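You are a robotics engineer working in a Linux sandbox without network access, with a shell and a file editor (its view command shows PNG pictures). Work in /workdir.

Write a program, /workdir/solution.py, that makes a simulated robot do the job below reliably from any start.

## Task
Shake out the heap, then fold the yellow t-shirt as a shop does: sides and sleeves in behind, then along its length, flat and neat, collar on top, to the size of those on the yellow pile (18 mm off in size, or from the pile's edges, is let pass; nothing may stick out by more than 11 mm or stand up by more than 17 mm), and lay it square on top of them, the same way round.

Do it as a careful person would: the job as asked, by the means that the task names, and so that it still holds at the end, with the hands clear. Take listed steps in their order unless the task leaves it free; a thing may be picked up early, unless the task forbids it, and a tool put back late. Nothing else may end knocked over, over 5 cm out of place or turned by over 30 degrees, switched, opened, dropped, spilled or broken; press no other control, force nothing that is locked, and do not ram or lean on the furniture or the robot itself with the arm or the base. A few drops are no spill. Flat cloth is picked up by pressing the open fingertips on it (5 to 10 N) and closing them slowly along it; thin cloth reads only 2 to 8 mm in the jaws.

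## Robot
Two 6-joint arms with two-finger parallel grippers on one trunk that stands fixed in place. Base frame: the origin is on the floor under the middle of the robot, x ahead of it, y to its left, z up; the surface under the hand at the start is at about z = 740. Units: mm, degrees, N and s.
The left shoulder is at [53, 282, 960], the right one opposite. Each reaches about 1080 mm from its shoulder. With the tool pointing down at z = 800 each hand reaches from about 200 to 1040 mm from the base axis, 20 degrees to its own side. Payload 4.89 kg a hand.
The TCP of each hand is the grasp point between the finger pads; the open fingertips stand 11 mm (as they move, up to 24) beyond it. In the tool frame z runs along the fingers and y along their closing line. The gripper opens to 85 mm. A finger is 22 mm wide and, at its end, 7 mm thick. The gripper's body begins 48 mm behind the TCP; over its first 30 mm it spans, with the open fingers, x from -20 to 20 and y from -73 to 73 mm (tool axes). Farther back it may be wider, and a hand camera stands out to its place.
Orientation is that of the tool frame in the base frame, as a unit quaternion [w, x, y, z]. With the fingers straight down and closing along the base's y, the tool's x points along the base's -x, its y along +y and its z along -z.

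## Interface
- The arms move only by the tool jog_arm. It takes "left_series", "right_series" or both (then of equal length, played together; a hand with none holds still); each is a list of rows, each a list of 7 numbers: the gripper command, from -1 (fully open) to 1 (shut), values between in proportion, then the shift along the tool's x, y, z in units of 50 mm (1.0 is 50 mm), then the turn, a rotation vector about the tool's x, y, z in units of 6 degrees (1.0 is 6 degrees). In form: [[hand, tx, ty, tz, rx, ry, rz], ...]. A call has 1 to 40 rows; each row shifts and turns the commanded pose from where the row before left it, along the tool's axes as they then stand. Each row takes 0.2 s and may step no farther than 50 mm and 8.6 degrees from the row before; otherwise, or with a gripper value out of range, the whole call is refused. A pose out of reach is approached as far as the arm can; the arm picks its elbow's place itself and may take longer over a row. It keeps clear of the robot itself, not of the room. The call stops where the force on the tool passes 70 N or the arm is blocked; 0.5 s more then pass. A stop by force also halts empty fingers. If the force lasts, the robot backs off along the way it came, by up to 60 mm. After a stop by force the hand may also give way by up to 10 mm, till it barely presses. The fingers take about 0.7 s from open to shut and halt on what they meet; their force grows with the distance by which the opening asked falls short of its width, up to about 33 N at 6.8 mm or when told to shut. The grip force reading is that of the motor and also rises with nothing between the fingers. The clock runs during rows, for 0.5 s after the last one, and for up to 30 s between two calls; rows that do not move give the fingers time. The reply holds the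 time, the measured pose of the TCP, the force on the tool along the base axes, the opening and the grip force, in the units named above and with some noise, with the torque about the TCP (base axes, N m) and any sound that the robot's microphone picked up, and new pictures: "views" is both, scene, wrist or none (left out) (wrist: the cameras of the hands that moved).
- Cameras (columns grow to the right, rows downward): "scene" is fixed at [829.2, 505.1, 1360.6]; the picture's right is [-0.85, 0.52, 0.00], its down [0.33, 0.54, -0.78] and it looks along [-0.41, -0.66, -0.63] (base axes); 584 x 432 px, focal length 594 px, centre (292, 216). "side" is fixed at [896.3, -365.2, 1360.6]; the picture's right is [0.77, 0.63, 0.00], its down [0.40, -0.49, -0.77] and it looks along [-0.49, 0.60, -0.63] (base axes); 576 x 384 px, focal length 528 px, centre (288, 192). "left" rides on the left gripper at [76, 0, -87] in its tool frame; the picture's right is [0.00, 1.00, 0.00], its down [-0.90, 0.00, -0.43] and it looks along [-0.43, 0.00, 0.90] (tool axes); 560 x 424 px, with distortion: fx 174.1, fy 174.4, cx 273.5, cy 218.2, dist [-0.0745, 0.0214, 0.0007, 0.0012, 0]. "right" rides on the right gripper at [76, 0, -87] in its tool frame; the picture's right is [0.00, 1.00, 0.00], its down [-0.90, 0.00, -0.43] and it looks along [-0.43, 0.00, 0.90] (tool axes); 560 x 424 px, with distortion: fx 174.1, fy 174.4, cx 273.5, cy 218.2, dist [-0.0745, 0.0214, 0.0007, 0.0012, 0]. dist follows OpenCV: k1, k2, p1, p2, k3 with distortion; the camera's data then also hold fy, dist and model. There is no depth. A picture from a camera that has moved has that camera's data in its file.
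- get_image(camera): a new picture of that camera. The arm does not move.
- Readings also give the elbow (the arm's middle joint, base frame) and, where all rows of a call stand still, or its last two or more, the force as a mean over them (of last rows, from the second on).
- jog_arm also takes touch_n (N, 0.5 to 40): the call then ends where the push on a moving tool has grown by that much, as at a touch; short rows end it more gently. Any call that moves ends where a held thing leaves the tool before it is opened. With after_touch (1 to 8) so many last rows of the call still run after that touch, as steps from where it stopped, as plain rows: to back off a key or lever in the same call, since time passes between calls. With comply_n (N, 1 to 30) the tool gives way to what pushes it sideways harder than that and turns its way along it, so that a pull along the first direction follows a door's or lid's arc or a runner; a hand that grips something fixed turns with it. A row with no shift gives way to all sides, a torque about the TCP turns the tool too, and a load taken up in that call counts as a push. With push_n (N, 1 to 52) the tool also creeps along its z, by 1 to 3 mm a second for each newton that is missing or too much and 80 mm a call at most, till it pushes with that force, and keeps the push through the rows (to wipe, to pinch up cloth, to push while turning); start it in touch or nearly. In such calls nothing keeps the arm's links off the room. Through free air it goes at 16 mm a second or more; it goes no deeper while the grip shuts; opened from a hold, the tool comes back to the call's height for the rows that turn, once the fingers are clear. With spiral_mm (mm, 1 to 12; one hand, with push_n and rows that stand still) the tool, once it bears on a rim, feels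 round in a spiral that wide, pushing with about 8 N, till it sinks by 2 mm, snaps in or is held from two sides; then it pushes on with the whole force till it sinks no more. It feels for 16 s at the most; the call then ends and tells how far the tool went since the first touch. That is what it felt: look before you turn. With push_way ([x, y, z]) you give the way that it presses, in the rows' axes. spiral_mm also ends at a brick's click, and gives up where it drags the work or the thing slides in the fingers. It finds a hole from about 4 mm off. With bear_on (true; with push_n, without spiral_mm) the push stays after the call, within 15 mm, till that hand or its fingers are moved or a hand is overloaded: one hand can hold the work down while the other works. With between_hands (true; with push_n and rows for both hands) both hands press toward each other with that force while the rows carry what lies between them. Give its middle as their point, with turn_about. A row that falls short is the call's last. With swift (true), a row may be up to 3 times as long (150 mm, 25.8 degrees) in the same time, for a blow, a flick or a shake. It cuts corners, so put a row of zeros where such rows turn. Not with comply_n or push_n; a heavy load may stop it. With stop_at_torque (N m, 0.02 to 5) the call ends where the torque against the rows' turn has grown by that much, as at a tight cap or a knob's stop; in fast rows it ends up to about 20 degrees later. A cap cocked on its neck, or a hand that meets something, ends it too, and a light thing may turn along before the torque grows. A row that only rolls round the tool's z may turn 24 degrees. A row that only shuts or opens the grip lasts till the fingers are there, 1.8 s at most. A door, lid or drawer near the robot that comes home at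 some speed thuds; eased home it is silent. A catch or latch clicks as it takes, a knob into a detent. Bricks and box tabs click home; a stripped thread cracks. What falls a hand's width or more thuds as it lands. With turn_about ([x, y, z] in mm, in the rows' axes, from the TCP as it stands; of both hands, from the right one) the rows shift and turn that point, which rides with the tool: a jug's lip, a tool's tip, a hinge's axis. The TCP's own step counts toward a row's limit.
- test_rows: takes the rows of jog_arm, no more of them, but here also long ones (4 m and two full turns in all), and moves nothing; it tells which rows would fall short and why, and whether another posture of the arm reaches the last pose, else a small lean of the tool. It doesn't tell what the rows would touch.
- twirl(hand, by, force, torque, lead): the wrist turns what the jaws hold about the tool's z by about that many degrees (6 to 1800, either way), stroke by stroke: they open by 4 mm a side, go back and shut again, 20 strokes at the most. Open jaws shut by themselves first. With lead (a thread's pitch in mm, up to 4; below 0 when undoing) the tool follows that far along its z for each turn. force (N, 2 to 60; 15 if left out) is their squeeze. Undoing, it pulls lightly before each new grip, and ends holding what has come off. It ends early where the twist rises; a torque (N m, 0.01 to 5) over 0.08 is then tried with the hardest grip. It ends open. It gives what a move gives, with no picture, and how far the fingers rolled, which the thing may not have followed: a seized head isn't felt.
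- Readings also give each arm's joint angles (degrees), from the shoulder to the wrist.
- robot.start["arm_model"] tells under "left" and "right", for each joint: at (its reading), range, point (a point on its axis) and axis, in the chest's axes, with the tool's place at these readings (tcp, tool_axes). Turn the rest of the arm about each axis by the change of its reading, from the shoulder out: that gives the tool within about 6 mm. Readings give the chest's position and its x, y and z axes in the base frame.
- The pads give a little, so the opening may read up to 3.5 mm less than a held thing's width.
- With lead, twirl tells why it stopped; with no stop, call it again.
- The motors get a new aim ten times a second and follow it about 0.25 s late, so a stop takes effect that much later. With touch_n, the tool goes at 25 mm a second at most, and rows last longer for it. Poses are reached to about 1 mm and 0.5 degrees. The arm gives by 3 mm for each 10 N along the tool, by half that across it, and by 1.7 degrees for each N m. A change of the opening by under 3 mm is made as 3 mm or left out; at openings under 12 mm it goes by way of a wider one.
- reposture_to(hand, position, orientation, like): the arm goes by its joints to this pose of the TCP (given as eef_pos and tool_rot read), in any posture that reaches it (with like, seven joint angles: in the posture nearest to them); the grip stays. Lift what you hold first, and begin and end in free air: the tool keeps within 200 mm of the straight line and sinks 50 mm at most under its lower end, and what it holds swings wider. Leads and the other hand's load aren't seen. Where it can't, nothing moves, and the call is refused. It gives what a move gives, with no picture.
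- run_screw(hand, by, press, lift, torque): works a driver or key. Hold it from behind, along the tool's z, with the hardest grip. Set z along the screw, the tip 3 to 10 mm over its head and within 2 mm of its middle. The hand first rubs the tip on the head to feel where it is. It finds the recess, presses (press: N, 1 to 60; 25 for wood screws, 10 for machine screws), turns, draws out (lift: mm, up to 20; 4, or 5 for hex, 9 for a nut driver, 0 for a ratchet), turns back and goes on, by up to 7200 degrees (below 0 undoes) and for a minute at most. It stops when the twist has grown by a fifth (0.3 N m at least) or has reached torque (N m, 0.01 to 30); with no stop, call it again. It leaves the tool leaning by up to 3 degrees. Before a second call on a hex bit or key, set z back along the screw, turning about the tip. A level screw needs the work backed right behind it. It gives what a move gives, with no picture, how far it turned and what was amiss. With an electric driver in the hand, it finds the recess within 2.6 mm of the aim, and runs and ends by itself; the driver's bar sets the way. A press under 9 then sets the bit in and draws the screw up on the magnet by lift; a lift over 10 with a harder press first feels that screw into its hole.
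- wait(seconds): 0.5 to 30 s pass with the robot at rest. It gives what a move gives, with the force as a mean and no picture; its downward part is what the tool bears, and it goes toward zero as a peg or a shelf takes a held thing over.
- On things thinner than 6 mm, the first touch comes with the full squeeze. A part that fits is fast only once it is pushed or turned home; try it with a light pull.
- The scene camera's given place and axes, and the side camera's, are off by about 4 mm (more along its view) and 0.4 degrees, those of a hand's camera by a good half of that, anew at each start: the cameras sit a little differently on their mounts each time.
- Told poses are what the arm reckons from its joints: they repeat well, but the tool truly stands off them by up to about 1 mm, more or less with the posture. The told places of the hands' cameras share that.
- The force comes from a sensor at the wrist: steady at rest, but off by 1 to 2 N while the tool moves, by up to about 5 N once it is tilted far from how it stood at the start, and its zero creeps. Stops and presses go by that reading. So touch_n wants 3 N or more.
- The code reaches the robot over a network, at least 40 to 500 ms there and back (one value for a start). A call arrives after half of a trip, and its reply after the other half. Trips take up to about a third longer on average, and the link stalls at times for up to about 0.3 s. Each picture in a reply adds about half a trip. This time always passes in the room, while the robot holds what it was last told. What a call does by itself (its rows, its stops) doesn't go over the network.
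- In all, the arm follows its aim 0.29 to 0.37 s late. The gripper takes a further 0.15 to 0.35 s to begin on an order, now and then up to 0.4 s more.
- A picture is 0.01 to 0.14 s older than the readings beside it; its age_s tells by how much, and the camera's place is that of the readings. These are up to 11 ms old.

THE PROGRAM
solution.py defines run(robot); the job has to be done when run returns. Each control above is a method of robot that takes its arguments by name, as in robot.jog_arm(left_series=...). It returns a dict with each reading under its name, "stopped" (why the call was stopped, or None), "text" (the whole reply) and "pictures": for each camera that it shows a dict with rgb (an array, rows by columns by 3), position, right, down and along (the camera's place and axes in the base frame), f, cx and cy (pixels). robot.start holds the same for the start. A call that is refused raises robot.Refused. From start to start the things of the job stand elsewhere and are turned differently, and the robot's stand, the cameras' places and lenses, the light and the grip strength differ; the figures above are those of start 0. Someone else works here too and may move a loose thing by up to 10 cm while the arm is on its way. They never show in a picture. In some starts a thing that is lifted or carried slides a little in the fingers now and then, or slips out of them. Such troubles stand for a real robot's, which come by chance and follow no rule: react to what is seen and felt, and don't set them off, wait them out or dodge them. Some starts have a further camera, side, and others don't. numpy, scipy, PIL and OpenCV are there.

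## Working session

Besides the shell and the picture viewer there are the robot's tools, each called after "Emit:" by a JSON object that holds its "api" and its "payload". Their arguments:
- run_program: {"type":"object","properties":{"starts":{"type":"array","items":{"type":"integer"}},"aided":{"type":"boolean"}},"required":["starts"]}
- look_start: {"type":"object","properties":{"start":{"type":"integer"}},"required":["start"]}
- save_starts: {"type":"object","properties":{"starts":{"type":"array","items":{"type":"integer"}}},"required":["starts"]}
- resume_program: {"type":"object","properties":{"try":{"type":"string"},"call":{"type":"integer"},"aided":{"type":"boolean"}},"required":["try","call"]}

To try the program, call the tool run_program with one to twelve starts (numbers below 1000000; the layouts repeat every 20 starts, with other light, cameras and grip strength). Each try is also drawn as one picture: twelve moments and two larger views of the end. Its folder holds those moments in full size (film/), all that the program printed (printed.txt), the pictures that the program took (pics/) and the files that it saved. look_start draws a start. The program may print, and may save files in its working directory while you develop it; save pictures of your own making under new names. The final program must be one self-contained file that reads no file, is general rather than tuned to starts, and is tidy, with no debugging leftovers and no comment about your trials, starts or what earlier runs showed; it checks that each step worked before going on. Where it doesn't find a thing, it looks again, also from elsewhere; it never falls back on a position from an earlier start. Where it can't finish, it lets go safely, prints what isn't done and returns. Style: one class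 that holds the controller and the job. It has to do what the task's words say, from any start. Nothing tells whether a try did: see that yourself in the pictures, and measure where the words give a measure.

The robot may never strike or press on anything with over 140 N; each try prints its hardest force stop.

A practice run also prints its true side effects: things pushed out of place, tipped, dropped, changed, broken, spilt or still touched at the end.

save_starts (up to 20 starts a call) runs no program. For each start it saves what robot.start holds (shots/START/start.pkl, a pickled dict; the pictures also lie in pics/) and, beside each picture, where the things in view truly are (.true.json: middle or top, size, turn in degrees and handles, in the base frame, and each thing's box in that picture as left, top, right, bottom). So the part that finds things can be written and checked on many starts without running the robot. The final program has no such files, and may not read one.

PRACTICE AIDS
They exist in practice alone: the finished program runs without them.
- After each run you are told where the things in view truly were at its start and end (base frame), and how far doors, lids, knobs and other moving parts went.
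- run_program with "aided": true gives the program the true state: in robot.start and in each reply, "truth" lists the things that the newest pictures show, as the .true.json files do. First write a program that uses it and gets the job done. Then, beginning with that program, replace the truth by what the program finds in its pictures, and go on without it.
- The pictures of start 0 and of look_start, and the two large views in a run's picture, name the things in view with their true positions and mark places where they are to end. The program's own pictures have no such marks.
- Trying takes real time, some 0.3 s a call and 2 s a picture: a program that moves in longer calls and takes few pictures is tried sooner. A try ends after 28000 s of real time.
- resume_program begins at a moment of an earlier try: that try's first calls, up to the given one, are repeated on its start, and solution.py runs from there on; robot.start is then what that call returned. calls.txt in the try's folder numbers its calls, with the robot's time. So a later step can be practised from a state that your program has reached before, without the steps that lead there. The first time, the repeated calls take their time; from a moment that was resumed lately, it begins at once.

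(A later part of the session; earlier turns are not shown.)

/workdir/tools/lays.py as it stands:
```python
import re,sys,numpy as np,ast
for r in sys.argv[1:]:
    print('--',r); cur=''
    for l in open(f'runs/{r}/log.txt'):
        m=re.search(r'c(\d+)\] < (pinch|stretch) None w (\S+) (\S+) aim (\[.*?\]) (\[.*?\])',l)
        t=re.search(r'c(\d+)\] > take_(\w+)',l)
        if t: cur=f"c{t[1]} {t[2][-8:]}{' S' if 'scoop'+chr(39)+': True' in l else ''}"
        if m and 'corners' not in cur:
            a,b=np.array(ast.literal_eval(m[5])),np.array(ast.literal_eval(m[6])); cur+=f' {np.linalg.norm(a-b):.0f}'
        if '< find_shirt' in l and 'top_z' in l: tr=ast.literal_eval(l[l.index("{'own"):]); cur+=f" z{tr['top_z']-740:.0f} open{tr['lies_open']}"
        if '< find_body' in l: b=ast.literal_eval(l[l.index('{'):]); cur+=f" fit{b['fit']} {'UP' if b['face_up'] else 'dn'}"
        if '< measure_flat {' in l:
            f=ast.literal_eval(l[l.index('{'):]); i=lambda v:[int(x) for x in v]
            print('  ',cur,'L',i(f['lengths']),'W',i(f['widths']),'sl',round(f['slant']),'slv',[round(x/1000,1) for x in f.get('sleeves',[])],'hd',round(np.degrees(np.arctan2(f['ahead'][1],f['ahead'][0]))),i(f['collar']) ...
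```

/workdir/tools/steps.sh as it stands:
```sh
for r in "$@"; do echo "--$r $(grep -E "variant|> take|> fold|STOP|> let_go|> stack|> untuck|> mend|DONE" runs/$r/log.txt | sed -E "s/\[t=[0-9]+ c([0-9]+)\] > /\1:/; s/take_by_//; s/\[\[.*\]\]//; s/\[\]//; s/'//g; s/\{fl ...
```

Emit:
{"api": "run_program", "payload": {"starts": [20,22,23,24,25,26,29,31,33,36,38,39], "aided": true}}

```text
start 20: the program ran to its end; ended at 280 s after 85 calls; force stops 0; side effects: none; picture: runs/021_start20/film.png
truly, at the start (base frame, mm): yellow t-shirt middle [477.0, 110.0, 775.0], its own corners (two of the hem, then the upper outer ends) [[396.0, 115.0, 742.0], [472.0, 133.0, 741.0], [494.0, 12.0, 741.0], [416.0, 183.0, 744.0]], the middle of its top edge [568.0, 57.0, 741.0], 17% lying open; folded yellow t-shirt middle [452.0, -319.0, 775.0], turned -102.0 degrees; folded yellow t-shirt middle [462.0, -322.0, 754.0], turned -105.0 degrees; t-shirt tray middle [458.0, -317.0, 746.0], turned -103.0 degrees
truly, at the end (base frame, mm): yellow t-shirt middle [438.0, -318.0, 796.0], its own corners (two of the hem, then the upper outer ends) [[568.0, -220.0, 777.0], [499.0, -452.0, 773.0], [485.0, -297.0, 792.0], [484.0, -368.0, 799.0]], the middle of its top edge [558.0, -351.0, 787.0], 32% lying open; folded yellow t-shirt middle [449.0, -319.0, 775.0], turned -102.0 degrees; folded yellow t-shirt middle [459.0, -322.0, 754.0], turned -105.0 degrees; t-shirt tray middle [458.0, -317.0, 746.0], turned -103.0 degrees

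start 22: the program ran to its end; ended at 401 s after 103 calls; force stops 0; side effects: none; picture: runs/021_start22/film.png
truly, at the start (base frame, mm): yellow t-shirt middle [609.0, 140.0, 775.0], its own corners (two of the hem, then the upper outer ends) [[690.0, 135.0, 742.0], [614.0, 117.0, 741.0], [592.0, 238.0, 741.0], [670.0, 67.0, 744.0]], the middle of its top edge [518.0, 193.0, 741.0], 17% lying open; folded yellow t-shirt middle [607.0, -213.0, 775.0], turned -110.0 degrees; folded yellow t-shirt middle [617.0, -211.0, 754.0], turned -112.0 degrees; t-shirt tray middle [613.0, -212.0, 746.0], turned -111.0 degrees
truly, at the end (base frame, mm): yellow t-shirt middle [674.0, 192.0, 749.0], its own corners (two of the hem, then the upper outer ends) [[420.0, 43.0, 747.0], [505.0, 382.0, 752.0], [883.0, 335.0, 753.0], [785.0, -16.0, 755.0]], the middle of its top edge [746.0, 241.0, 747.0], 65% lying open; folded yellow t-shirt middle [607.0, -213.0, 775.0], turned -110.0 degrees; folded yellow t-shirt middle [617.0, -211.0, 754.0], turned -112.0 degrees; t-shirt tray middle [613.0, -212.0, 746.0], turned -111.0 degrees
CAP dev cap

start 23: the program ran to its end; ended at 326 s after 96 calls; force stops 0; side effects: none; picture: runs/021_start23/film.png
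truly, at the start (base frame, mm): yellow t-shirt middle [609.0, 40.0, 775.0], its own corners (two of the hem, then the upper outer ends) [[690.0, 35.0, 742.0], [614.0, 17.0, 741.0], [592.0, 138.0, 741.0], [670.0, -33.0, 744.0]], the middle of its top edge [518.0, 93.0, 741.0], 17% lying open; folded yellow t-shirt middle [591.0, -295.0, 775.0], turned -111.0 degrees; folded yellow t-shirt middle [601.0, -293.0, 754.0], turned -113.0 degrees; t-shirt tray middle [598.0, -295.0, 746.0], turned -112.0 degrees
truly, at the end (base frame, mm): yellow t-shirt middle [564.0, -288.0, 798.0], its own corners (two of the hem, then the upper outer ends) [[707.0, -215.0, 789.0], [634.0, -391.0, 791.0], [610.0, -265.0, 792.0], [587.0, -340.0, 795.0]], the middle of its top edge [666.0, -336.0, 787.0], 27% lying open; folded yellow t-shirt middle [589.0, -294.0, 775.0], turned -111.0 degrees; folded yellow t-shirt middle [599.0, -292.0, 754.0], turned -113.0 degrees; t-shirt tray middle [597.0, -295.0, 746.0], turned -112.0 degrees

start 24: the program ran to its end; ended at 252 s after 78 calls; force stops 0; side effects: none; picture: runs/021_start24/film.png
truly, at the start (base frame, mm): yellow t-shirt middle [577.0, 60.0, 775.0], its own corners (two of the hem, then the upper outer ends) [[496.0, 65.0, 742.0], [572.0, 83.0, 741.0], [594.0, -38.0, 741.0], [516.0, 133.0, 744.0]], the middle of its top edge [668.0, 7.0, 741.0], 17% lying open; folded yellow t-shirt middle [563.0, -413.0, 775.0], turned -83.0 degrees; folded yellow t-shirt middle [576.0, -403.0, 754.0], turned -86.0 degrees; t-shirt tray middle [569.0, -409.0, 746.0], turned -85.0 degrees
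truly, at the end (base frame, mm): yellow t-shirt middle [545.0, -415.0, 799.0], its own corners (two of the hem, then the upper outer ends) [[620.0, -320.0, 787.0], [623.0, -506.0, 791.0], [595.0, -381.0, 790.0], [598.0, -435.0, 798.0]], the middle of its top edge [679.0, -400.0, 787.0], 30% lying open; folded yellow t-shirt middle [562.0, -413.0, 775.0], turned -84.0 degrees; folded yellow t-shirt middle [574.0, -403.0, 754.0], turned -86.0 degrees; t-shirt tray middle [569.0, -409.0, 746.0], turned -85.0 degrees

start 25: the program ran to its end; ended at 401 s after 104 calls; force stops 0; side effects: free tee is still touched; picture: runs/021_start25/film.png
truly, at the start (base frame, mm): yellow t-shirt middle [577.0, 160.0, 775.0], its own corners (two of the hem, then the upper outer ends) [[496.0, 165.0, 742.0], [572.0, 183.0, 741.0], [594.0, 62.0, 741.0], [516.0, 233.0, 744.0]], the middle of its top edge [668.0, 107.0, 741.0], 17% lying open; folded yellow t-shirt middle [536.0, -289.0, 775.0], turned -80.0 degrees; folded yellow t-shirt middle [547.0, -277.0, 754.0], turned -83.0 degrees; t-shirt tray middle [541.0, -286.0, 746.0], turned -82.0 degrees
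truly, at the end (base frame, mm): yellow t-shirt middle [643.0, 139.0, 757.0], its own corners (two of the hem, then the upper outer ends) [[461.0, 215.0, 747.0], [408.0, 94.0, 742.0], [592.0, 26.0, 744.0], [797.0, 144.0, 741.0]], the middle of its top edge [787.0, 103.0, 747.0], 36% lying open
CAP dev cap

start 26: the program ran to its end; ended at 402 s after 107 calls; force stops 0; side effects: free tee is still touched; picture: runs/021_start26/film.png
truly, at the start (base frame, mm): yellow t-shirt middle [577.0, 60.0, 775.0], its own corners (two of the hem, then the upper outer ends) [[496.0, 65.0, 742.0], [572.0, 83.0, 741.0], [594.0, -38.0, 741.0], [516.0, 133.0, 744.0]], the middle of its top edge [668.0, 7.0, 741.0], 17% lying open; folded yellow t-shirt middle [562.0, -319.0, 775.0], turned -69.0 degrees; folded yellow t-shirt middle [571.0, -308.0, 754.0], turned -71.0 degrees; t-shirt tray middle [566.0, -315.0, 746.0], turned -70.0 degrees
truly, at the end (base frame, mm): yellow t-shirt middle [550.0, -336.0, 799.0], its own corners (two of the hem, then the upper outer ends) [[619.0, -233.0, 787.0], [679.0, -398.0, 786.0], [581.0, -300.0, 790.0], [594.0, -369.0, 797.0]], the middle of its top edge [668.0, -285.0, 787.0], 28% lying open; folded yellow t-shirt middle [561.0, -320.0, 775.0], turned -69.0 degrees; folded yellow t-shirt middle [569.0, -309.0, 754.0], turned -71.0 degrees; t-shirt tray middle [566.0, -315.0, 746.0], turned -70.0 degrees
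CAP dev cap

start 29: the program ran to its end; ended at 255 s after 77 calls; force stops 0; side effects: none; picture: runs/021_start29/film.png
truly, at the start (base frame, mm): yellow t-shirt middle [527.0, 60.0, 775.0], its own corners (two of the hem, then the upper outer ends) [[446.0, 65.0, 742.0], [522.0, 83.0, 741.0], [544.0, -38.0, 741.0], [466.0, 133.0, 744.0]], the middle of its top edge [618.0, 7.0, 741.0], 17% lying open; folded yellow t-shirt middle [512.0, -320.0, 775.0], turned -102.0 degrees; folded yellow t-shirt middle [522.0, -323.0, 754.0], turned -104.0 degrees; t-shirt tray middle [518.0, -319.0, 746.0], turned -103.0 degrees
truly, at the end (base frame, mm): yellow t-shirt middle [486.0, -310.0, 798.0], its own corners (two of the hem, then the upper outer ends) [[617.0, -250.0, 794.0], [563.0, -426.0, 793.0], [535.0, -299.0, 790.0], [519.0, -340.0, 800.0]], the middle of its top edge [610.0, -315.0, 793.0], 29% lying open; folded yellow t-shirt middle [510.0, -320.0, 775.0], turned -102.0 degrees; folded yellow t-shirt middle [520.0, -323.0, 754.0], turned -104.0 degrees; t-shirt tray middle [518.0, -319.0, 746.0], turned -103.0 degrees

start 31: the program ran to its end; ended at 305 s after 94 calls; force stops 2, the hardest at 70 N; side effects: tee tray was pushed out of place; picture: runs/021_start31/film.png
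truly, at the start (base frame, mm): yellow t-shirt middle [459.0, 40.0, 775.0], its own corners (two of the hem, then the upper outer ends) [[540.0, 36.0, 742.0], [464.0, 17.0, 741.0], [442.0, 138.0, 741.0], [520.0, -33.0, 744.0]], the middle of its top edge [368.0, 93.0, 741.0], 17% lying open; folded yellow t-shirt middle [436.0, -336.0, 775.0], turned -74.0 degrees; folded yellow t-shirt middle [446.0, -323.0, 754.0], turned -77.0 degrees; t-shirt tray middle [440.0, -332.0, 746.0], turned -75.0 degrees
truly, at the end (base frame, mm): yellow t-shirt middle [375.0, -258.0, 784.0], its own corners (two of the hem, then the upper outer ends) [[476.0, -167.0, 749.0], [495.0, -313.0, 792.0], [397.0, -217.0, 790.0], [405.0, -283.0, 795.0]], the middle of its top edge [492.0, -215.0, 788.0], 26% lying open; folded yellow t-shirt middle [428.0, -315.0, 775.0], turned -78.0 degrees; folded yellow t-shirt middle [471.0, -373.0, 754.0], turned -74.0 degrees; t-shirt tray middle [473.0, -390.0, 746.0], turned -70.0 degrees
Setback: a move ended early (stopped in row 5 (left hand): the arm was blocked (arm near the other arm); the commanded pose is now the measured one).
Setback: a hand pinched nothing.
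Setback: the cloth slipped from the right hand.
Setback: a hand pinched nothing.
Setback: a move ended early (stopped in row 13 (right hand): the force on the tool passed its limit at 70 N (the readings are from after the stop); the commanded pose is now the measured one).
Setback: a move ended early (stopped in row 14 (right hand): the force on the tool passed its limit at 70 N (the readings are from after the stop); the commanded pose is now the measured one).
Not done: the shirt does not lie folded on the pile.

start 33: the program ran to its end; ended at 403 s after 96 calls; force stops 0; side effects: free tee is still touched; picture: runs/021_start33/film.png
truly, at the start (base frame, mm): yellow t-shirt middle [559.0, 140.0, 775.0], its own corners (two of the hem, then the upper outer ends) [[640.0, 135.0, 742.0], [564.0, 117.0, 741.0], [542.0, 238.0, 741.0], [620.0, 67.0, 744.0]], the middle of its top edge [468.0, 193.0, 741.0], 17% lying open; folded yellow t-shirt middle [562.0, -200.0, 775.0], turned -98.0 degrees; folded yellow t-shirt middle [571.0, -204.0, 754.0], turned -101.0 degrees; t-shirt tray middle [567.0, -198.0, 746.0], turned -99.0 degrees
truly, at the end (base frame, mm): yellow t-shirt middle [662.0, 236.0, 745.0], its own corners (two of the hem, then the upper outer ends) [[570.0, 489.0, 758.0], [772.0, 469.0, 758.0], [865.0, 103.0, 748.0], [672.0, 142.0, 760.0]], the middle of its top edge [632.0, 16.0, 742.0], 75% lying open; folded yellow t-shirt middle [571.0, -204.0, 754.0], turned -101.0 degrees; t-shirt tray middle [567.0, -198.0, 746.0], turned -99.0 degrees; folded yellow t-shirt middle [562.0, -200.0, 775.0], turned -98.0 degrees
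Setback: the cloth slipped from the right hand.
CAP dev cap

start 36: the program ran to its end; ended at 401 s after 111 calls; force stops 0; side effects: none; picture: runs/021_start36/film.png
truly, at the start (base frame, mm): yellow t-shirt middle [627.0, 60.0, 775.0], its own corners (two of the hem, then the upper outer ends) [[546.0, 65.0, 742.0], [622.0, 83.0, 741.0], [644.0, -38.0, 741.0], [566.0, 133.0, 744.0]], the middle of its top edge [718.0, 7.0, 741.0], 17% lying open; folded yellow t-shirt middle [598.0, -388.0, 775.0], turned -102.0 degrees; folded yellow t-shirt middle [608.0, -391.0, 754.0], turned -105.0 degrees; t-shirt tray middle [604.0, -387.0, 746.0], turned -103.0 degrees
truly, at the end (base frame, mm): yellow t-shirt middle [603.0, 96.0, 752.0], its own corners (two of the hem, then the upper outer ends) [[340.0, 174.0, 747.0], [552.0, 176.0, 742.0], [878.0, 152.0, 757.0], [421.0, 16.0, 759.0]], the middle of its top edge [628.0, 147.0, 759.0], 38% lying open
Setback: a move ended early (out of reach).
CAP dev cap

start 38: the program ran to its end; ended at 368 s after 97 calls; force stops 0; side effects: none; picture: runs/021_start38/film.png
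truly, at the start (base frame, mm): yellow t-shirt middle [527.0, 160.0, 775.0], its own corners (two of the hem, then the upper outer ends) [[446.0, 165.0, 742.0], [522.0, 183.0, 741.0], [544.0, 62.0, 741.0], [466.0, 233.0, 744.0]], the middle of its top edge [618.0, 107.0, 741.0], 17% lying open; folded yellow t-shirt middle [517.0, -237.0, 775.0], turned -80.0 degrees; folded yellow t-shirt middle [528.0, -224.0, 754.0], turned -82.0 degrees; t-shirt tray middle [522.0, -233.0, 746.0], turned -81.0 degrees
truly, at the end (base frame, mm): yellow t-shirt middle [507.0, -240.0, 801.0], its own corners (two of the hem, then the upper outer ends) [[574.0, -126.0, 787.0], [600.0, -297.0, 789.0], [558.0, -234.0, 793.0], [540.0, -265.0, 810.0]], the middle of its top edge [630.0, -210.0, 787.0], 29% lying open; folded yellow t-shirt middle [515.0, -237.0, 775.0], turned -80.0 degrees; folded yellow t-shirt middle [526.0, -224.0, 754.0], turned -82.0 degrees; t-shirt tray middle [522.0, -233.0, 746.0], turned -81.0 degrees

start 39: the program ran to its end; ended at 400 s after 114 calls; force stops 0; side effects: free tee is still touched; picture: runs/021_start39/film.png
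truly, at the start (base frame, mm): yellow t-shirt middle [609.0, 40.0, 775.0], its own corners (two of the hem, then the upper outer ends) [[690.0, 36.0, 742.0], [614.0, 17.0, 741.0], [592.0, 138.0, 741.0], [670.0, -33.0, 744.0]], the middle of its top edge [518.0, 93.0, 741.0], 17% lying open; folded yellow t-shirt middle [618.0, -325.0, 775.0], turned -102.0 degrees; folded yellow t-shirt middle [628.0, -328.0, 754.0], turned -104.0 degrees; t-shirt tray middle [624.0, -323.0, 746.0], turned -103.0 degrees
truly, at the end (base frame, mm): yellow t-shirt middle [499.0, 193.0, 987.0], its own corners (two of the hem, then the upper outer ends) [[478.0, 354.0, 758.0], [495.0, 23.0, 761.0], [493.0, -57.0, 1112.0], [493.0, 456.0, 1125.0]], the middle of its top edge [492.0, 199.0, 998.0], 14% lying open
CAP dev cap
```

```bash
cd /workdir && R=$(echo 021_start{20,22,23,24,25,26,29,31,33,36,38,39}) && python3 tools/seq.py tmp/m.png 150 1 13 $R && bash tools/steps.sh $R | sed 's/{flip: True, bite: 12}/Tb/g' && python3 tools/lays.py $R | cut -c1-140
```

```text
--021_start20 variant 1 6:far_corners 27:trailing_corner 27:take_side Tb 34:take_side TT 41:take_side TT 41:take_side FT 49:fold_side [1] 54:fold_side [-1] 59:fold_length 64:stack DONE t=264 
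--021_start22 variant 0 6:far_corners 28:trailing_corner 28:take_side Tb 35:take_side TT 35:take_side FT 42:take_side TT 42:take_side FT 50:take_side TT 50:take_side FT 57:take_side TT 57:take_side FT 64:sleeves 73:take_side TT 73:take_side FT 73:far_corners 94:trailing_corner 94:take_side {flip: True} 102:take_side TF 102:take_side FF 102:sleeves 102:far_corners 
--021_start23 variant 0 6:far_corners 27:trailing_corner 27:take_side Tb 35:sleeves 44:take_side TT 52:take_side TT 60:fold_side [1] 65:fold_side [-1] 70:fold_length 75:stack DONE t=308 
--021_start24 variant 0 6:far_corners 28:trailing_corner 28:take_side Tb 35:take_side TT 42:fold_side [1] 47:fold_side [-1] 52:fold_length 57:stack DONE t=236 
--021_start25 variant 1 6:far_corners 27:trailing_corner 27:take_side Tb 35:take_side TT 42:take_side TT 50:take_side TF 50:take_side FF 58:take_side TF 58:take_side FF 65:sleeves 65:far_corners 87:trailing_corner 87:take_side {flip: True} 96:far_corners 
--021_start26 variant 0 6:far_corners 27:trailing_corner 27:take_side Tb 34:take_side TT 34:take_side FT 41:take_side TT 41:take_side FT 49:take_side TT 49:take_side FT 56:take_side TT 56:take_side FT 63:sleeves 72:take_side TT 80:take_side TT 87:fold_side [1] 92:fold_side [-1] 97:fold_length 102:stack 
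--021_start29 variant 1 6:far_corners 27:trailing_corner 27:take_side Tb 34:take_side TT 41:fold_side [1] 46:fold_side [-1] 51:fold_length 56:stack DONE t=239 
--021_start31 variant 1 6:far_corners 27:trailing_corner 27:take_side Tb 34:take_side TT 41:fold_side [1] 46:fold_side [-1] 51:fold_length 56:stack STOP c62 stopped in row 5 (left hand): the arm was blocked (arm near the other arm); the commanded pose is 62:let_go 64:far_corners 67:let_go 69:far_corners STOP c72 stopped in row 8 (right hand): the held thing left the tool; the commanded pose is now the measure 72:let_go 74:far_corners 77:let_go 79:far_corners STOP c80 stopped in row 13 (right hand): the force on the tool passed its limit at 70 N (the readings are f 80:let_go 82:far_corners STOP c83 stopped in row 14 (right hand): the force on the tool passed its limit at 70 N (the readings are f 83:let_go DONE t=289 
--021_start33 variant 0 6:far_corners 27:trailing_corner 27:take_side Tb 34:take_side TT 42:fold_side [1] 47:fold_side [-1] 50:let_go 54:far_corners 75:trailing_corner 75:take_side Tb 82:take_side TF 89:fold_side [1] 94:fold_side [-1] 
--021_start36 variant 0 6:far_corners 28:trailing_corner 28:take_side {flip: True} 37:far_corners 58:trailing_corner 58:take_side Tb 66:take_side TF 66:take_side FF 74:take_side TT 74:take_side FT 82:take_side TT 82:take_side FT 90:take_side TT 90:take_side FT 98:sleeves STOP c101 None [right hand out of reach, approached as far as the arm can: row 4 (row 4: the arm would meet 101:let_go 104:far_corners 
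--021_start38 variant 1 6:far_corners 28:trailing_corner 28:take_side {flip: True} 36:sleeves 36:far_corners 57:trailing_corner 57:take_side Tb 64:take_side TT 71:fold_side [1] 76:fold_side [-1] 81:fold_length 86:stack DONE t=368 
--021_start39 variant 0 6:far_corners 27:trailing_corner 27:take_side {flip: True} 35:take_side TT 43:take_side TT 51:take_side TT 51:take_side FT 59:take_side TT 67:sleeves 76:take_side TT 84:take_side TT 92:take_side TT 100:take_side TT 108:sleeves 
-- 021_start20
   c27 side 359 358 z29 open0.93 fit0.96 UP L [466, 464, 470] W [341, 339] sl 1 slv [4.3, 7.3] hd -85 [616, 369]
   c34 side S 350 350 z33 open0.88 fit0.9 dn L [398, 431, 414] W [338, 338] sl 13 slv [2.1, 13.1] hd -96 [653, 348]
   c41 side S 335 352 z31 open0.95 fit0.97 dn L [456, 457, 460] W [351, 345] sl 0 slv [6.8, 8.5] hd -90 [631, 376]
-- 021_start22
   c28 side 349 348 z32 open0.88 fit0.87 UP L [472, 456, 446] W [324, 313] sl 1 slv [7.1, 3.7] hd 87 [635, 14]
   c35 side S 349 348 z26 open0.91 fit0.89 UP L [471, 455, 402] W [339, 311] sl -3 slv [8.2, 6.4] hd 83 [598, 23]
   c42 side S 334 352 z22 open0.92 fit0.91 UP L [473, 465, 417] W [342, 331] sl 0 slv [7.8, 6.1] hd 85 [603, 20]
   c50 side S 349 348 z23 open0.91 fit0.92 UP L [470, 455, 422] W [342, 329] sl 0 slv [7.9, 5.6] hd 86 [614, 19]
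   c57 side S 354 354 z22 open0.91 fit0.93 UP L [471, 463, 429] W [345, 334] sl 0 slv [8.0, 4.1] hd 90 [636, 6]
   c64 _sleeves 465 489 z27 open0.77 fit0.89 UP L [380, 365, 356] W [345, 344] sl 2 slv [4.1, 4.5] hd 175 [792, 219]
   c94 side 290 352 z36 open0.65 fit0.82 dn L [385, 399, 399] W [323, 346] sl -2 slv [0.1, 0.1] hd 171 [847, 152]
-- 021_start23
   c27 side 338 352 z30 open0.85 fit0.75 UP L [446, 432, 413] W [319, 269] sl 1 slv [7.6, 7.2] hd 82 [622, -38]
   c35 _sleeves 483 512 z25 open0.75 fit0.89 dn L [355, 364, 356] W [348, 341] sl 1 slv [4.6, 4.8] hd 178 [781, 176]
   c44 side S 338 352 z27 open0.93 fit0.97 UP L [472, 465, 457] W [345, 338] sl 0 slv [7.0, 4.4] hd 86 [607, -51]
   c52 side S 340 352 z30 open0.93 fit0.93 dn L [470, 451, 455] W [347, 333] sl -1 slv [7.5, 6.3] hd 85 [595, -41]
-- 021_start24
   c28 side 360 360 z30 open0.91 fit0.92 UP L [463, 462, 452] W [338, 325] sl -2 slv [4.3, 7.6] hd -83 [621, 374]
   c35 side S 350 352 z31 open0.92 fit0.95 dn L [445, 454, 465] W [336, 337] sl 0 slv [6.8, 7.6] hd -89 [620, 387]
-- 021_start25
   c27 side 325 352 z30 open0.9 fit0.92 UP L [473, 462, 456] W [339, 315] sl 0 slv [4.2, 7.0] hd -88 [622, 378]
   c35 side S 348 348 z37 open0.87 fit0.87 dn L [421, 434, 469] W [330, 329] sl -1 slv [7.2, 6.5] hd -83 [588, 366]
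   c42 side S 285 352 z38 open0.85 fit0.82 dn L [401, 434, 459] W [353, 330] sl 4 slv [7.7, 4.2] hd -87 [611, 370]
   c50 side 339 352 z32 open0.87 fit0.83 dn L [411, 444, 475] W [313, 331] sl -7 slv [7.8, 6.5] hd -82 [597, 364]
   c58 side 355 356 z33 open0.86 fit0.82 dn L [380, 451, 424] W [378, 326] sl 32 slv [1.1, 14.8] hd -108 [730, 357]
-- 021_start26
   c27 side 352 352 z34 open0.86 fit0.85 UP L [391, 448, 459] W [342, 311] sl 1 slv [4.1, 6.9] hd -83 [621, 366]
   c34 side S 347 348 z27 open0.91 fit0.9 UP L [408, 449, 459] W [340, 334] sl 2 slv [6.8, 7.6] hd -87 [626, 369]
   c41 side S 335 352 z30 open0.92 fit0.93 UP L [427, 449, 468] W [346, 344] sl 0 slv [7.4, 7.5] hd -84 [601, 370]
   c49 side S 354 354 z25 open0.93 fit0.94 UP L [428, 448, 468] W [348, 345] sl 1 slv [6.9, 7.5] hd -85 [610, 372]
   c56 side S 348 348 z23 open0.94 fit0.94 UP L [429, 458, 470] W [344, 341] sl 1 slv [6.7, 7.7] hd -85 [615, 377]
   c63 _sleeves 480 498 z24 open0.74 fit0.89 dn L [335, 368, 389] W [342, 342] sl -15 slv [7.4, 1.1] hd -165 [790, 245]
   c72 side S 336 352 z28 open0.94 fit0.98 UP L [460, 456, 455] W [353, 347] sl 2 slv [3.3, 7.8] hd -89 [637, 363]
   c80 side S 353 352 z22 open0.96 fit0.96 dn L [462, 471, 472] W [342, 339] sl 0 slv [7.2, 7.0] hd -87 [615, 382]
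-- 021_start29
   c27 side 351 350 z31 open0.9 fit0.91 UP L [470, 458, 455] W [334, 320] sl -1 slv [3.3, 7.7] hd -87 [627, 375]
   c34 side S 349 348 z24 open0.95 fit0.97 dn L [452, 461, 467] W [345, 339] sl -2 slv [7.2, 6.9] hd -88 [602, 382]
-- 021_start31
   c27 side 352 352 z22 open0.89 fit0.98 UP L [420, 445, 472] W [343, 339] sl -13 slv [13.8, 0.2] hd 106 [729, -27]
   c34 side S 351 350 z18 open0.98 fit1.0 dn L [477, 482, 486] W [345, 344] sl -1 slv [8.1, 6.5] hd 88 [610, -52]
-- 021_start33
   c27 side 357 356 z27 open0.9 fit0.88 UP L [466, 452, 456] W [331, 309] sl 2 slv [7.2, 5.2] hd 85 [623, 10]
   c34 side S 345 352 z24 open0.98 fit0.99 dn L [470, 478, 482] W [343, 342] sl -2 slv [8.2, 7.2] hd 88 [611, 14]
   c75 side 365 366 z27 open0.88 fit0.85 UP L [464, 448, 463] W [331, 287] sl -1 slv [8.0, 3.7] hd 86 [630, 6]
   c82 side 358 358 z23 open0.98 fit0.97 dn L [477, 481, 479] W [343, 339] sl 1 slv [8.1, 7.3] hd 89 [627, 4]
-- 021_start36
   c58 side 344 352 z28 open0.8 fit0.78 UP L [351, 403, 440] W [347, 326] sl 0 slv [5.6, 7.0] hd -85 [620, 366]
   c66 side 318 352 z35 open0.88 fit0.95 UP L [427, 438, 454] W [352, 343] sl 0 slv [5.0, 7.3] hd -88 [650, 379]
   c74 side S 330 352 z26 open0.9 fit0.95 UP L [426, 443, 459] W [350, 346] sl -2 slv [6.3, 7.3] hd -85 [621, 366]
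   c82 side S 346 352 z26 open0.91 fit0.94 UP L [423, 449, 461] W [349, 347] sl -1 slv [7.2, 7.7] hd -83 [599, 353]
   c90 side S 343 352 z24 open0.91 fit0.95 UP L [428, 447, 461] W [351, 347] sl -1 slv [6.9, 7.7] hd -84 [606, 357]
-- 021_start38
   c28 side 257 352 z40 open0.59 fit0.66 dn L [378, 391, 416] W [276, 309] sl -9 slv [0.1, 0.0] hd -96 [708, 358]
   c57 side 351 350 z24 open0.94 fit0.95 UP L [468, 463, 462] W [341, 334] sl 1 slv [7.0, 5.2] hd 91 [644, -44]
   c64 side S 347 346 z31 open0.94 fit0.97 dn L [462, 469, 475] W [341, 344] sl -1 slv [6.8, 3.8] hd 88 [618, -26]
-- 021_start39
   c27 side 325 352 z31 open0.85 fit0.9 dn L [423, 410, 382] W [332, 341] sl 16 slv [0.4, 16.2] hd -106 [721, 322]
   c35 side S 296 352 z28 open0.93 fit0.96 UP L [461, 467, 471] W [331, 344] sl -3 slv [4.5, 6.5] hd -85 [606, 367]
   c43 side S 323 352 z34 open0.88 fit0.87 dn L [422, 447, 466] W [325, 325] sl -2 slv [5.5, 6.8] hd -86 [610, 375]
   c51 side S 341 352 z33 open0.9 fit0.9 dn L [425, 450, 472] W [328, 335] sl -6 slv [7.1, 7.0] hd -83 [595, 367]
   c59 side S 284 352 z32 open0.88 fit0.86 UP L [422, 441, 463] W [327, 332] sl -3 slv [6.8, 6.5] hd -85 [606, 368]
   c67 _sleeves 461 486 z25 open0.74 fit0.89 dn L [391, 451, 354] W [345, 342] sl 37 slv [1.2, 12.1] hd 142 [790, 12]
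   c76 side S 334 352 z30 open0.87 fit0.93 UP L [387, 435, 420] W [336, 340] sl -20 slv [18.2, 1.1] hd 115 [745, -2]
   c84 side S 333 352 z42 open0.88 fit0.87 dn L [458, 428, 418] W [341, 322] sl 2 slv [7.0, 8.1] hd 87 [612, -44]
   c92 side S 292 352 z42 open0.86 fit0.88 UP L [463, 440, 404] W [329, 334] sl 5 slv [6.2, 4.1] hd 88 [617, -45]
   c100 side S 269 352 z28 open0.88 fit0.87 dn L [457, 456, 415] W [330, 329] sl 7 slv [6.7, 4.9] hd 85 [619, -29]
```

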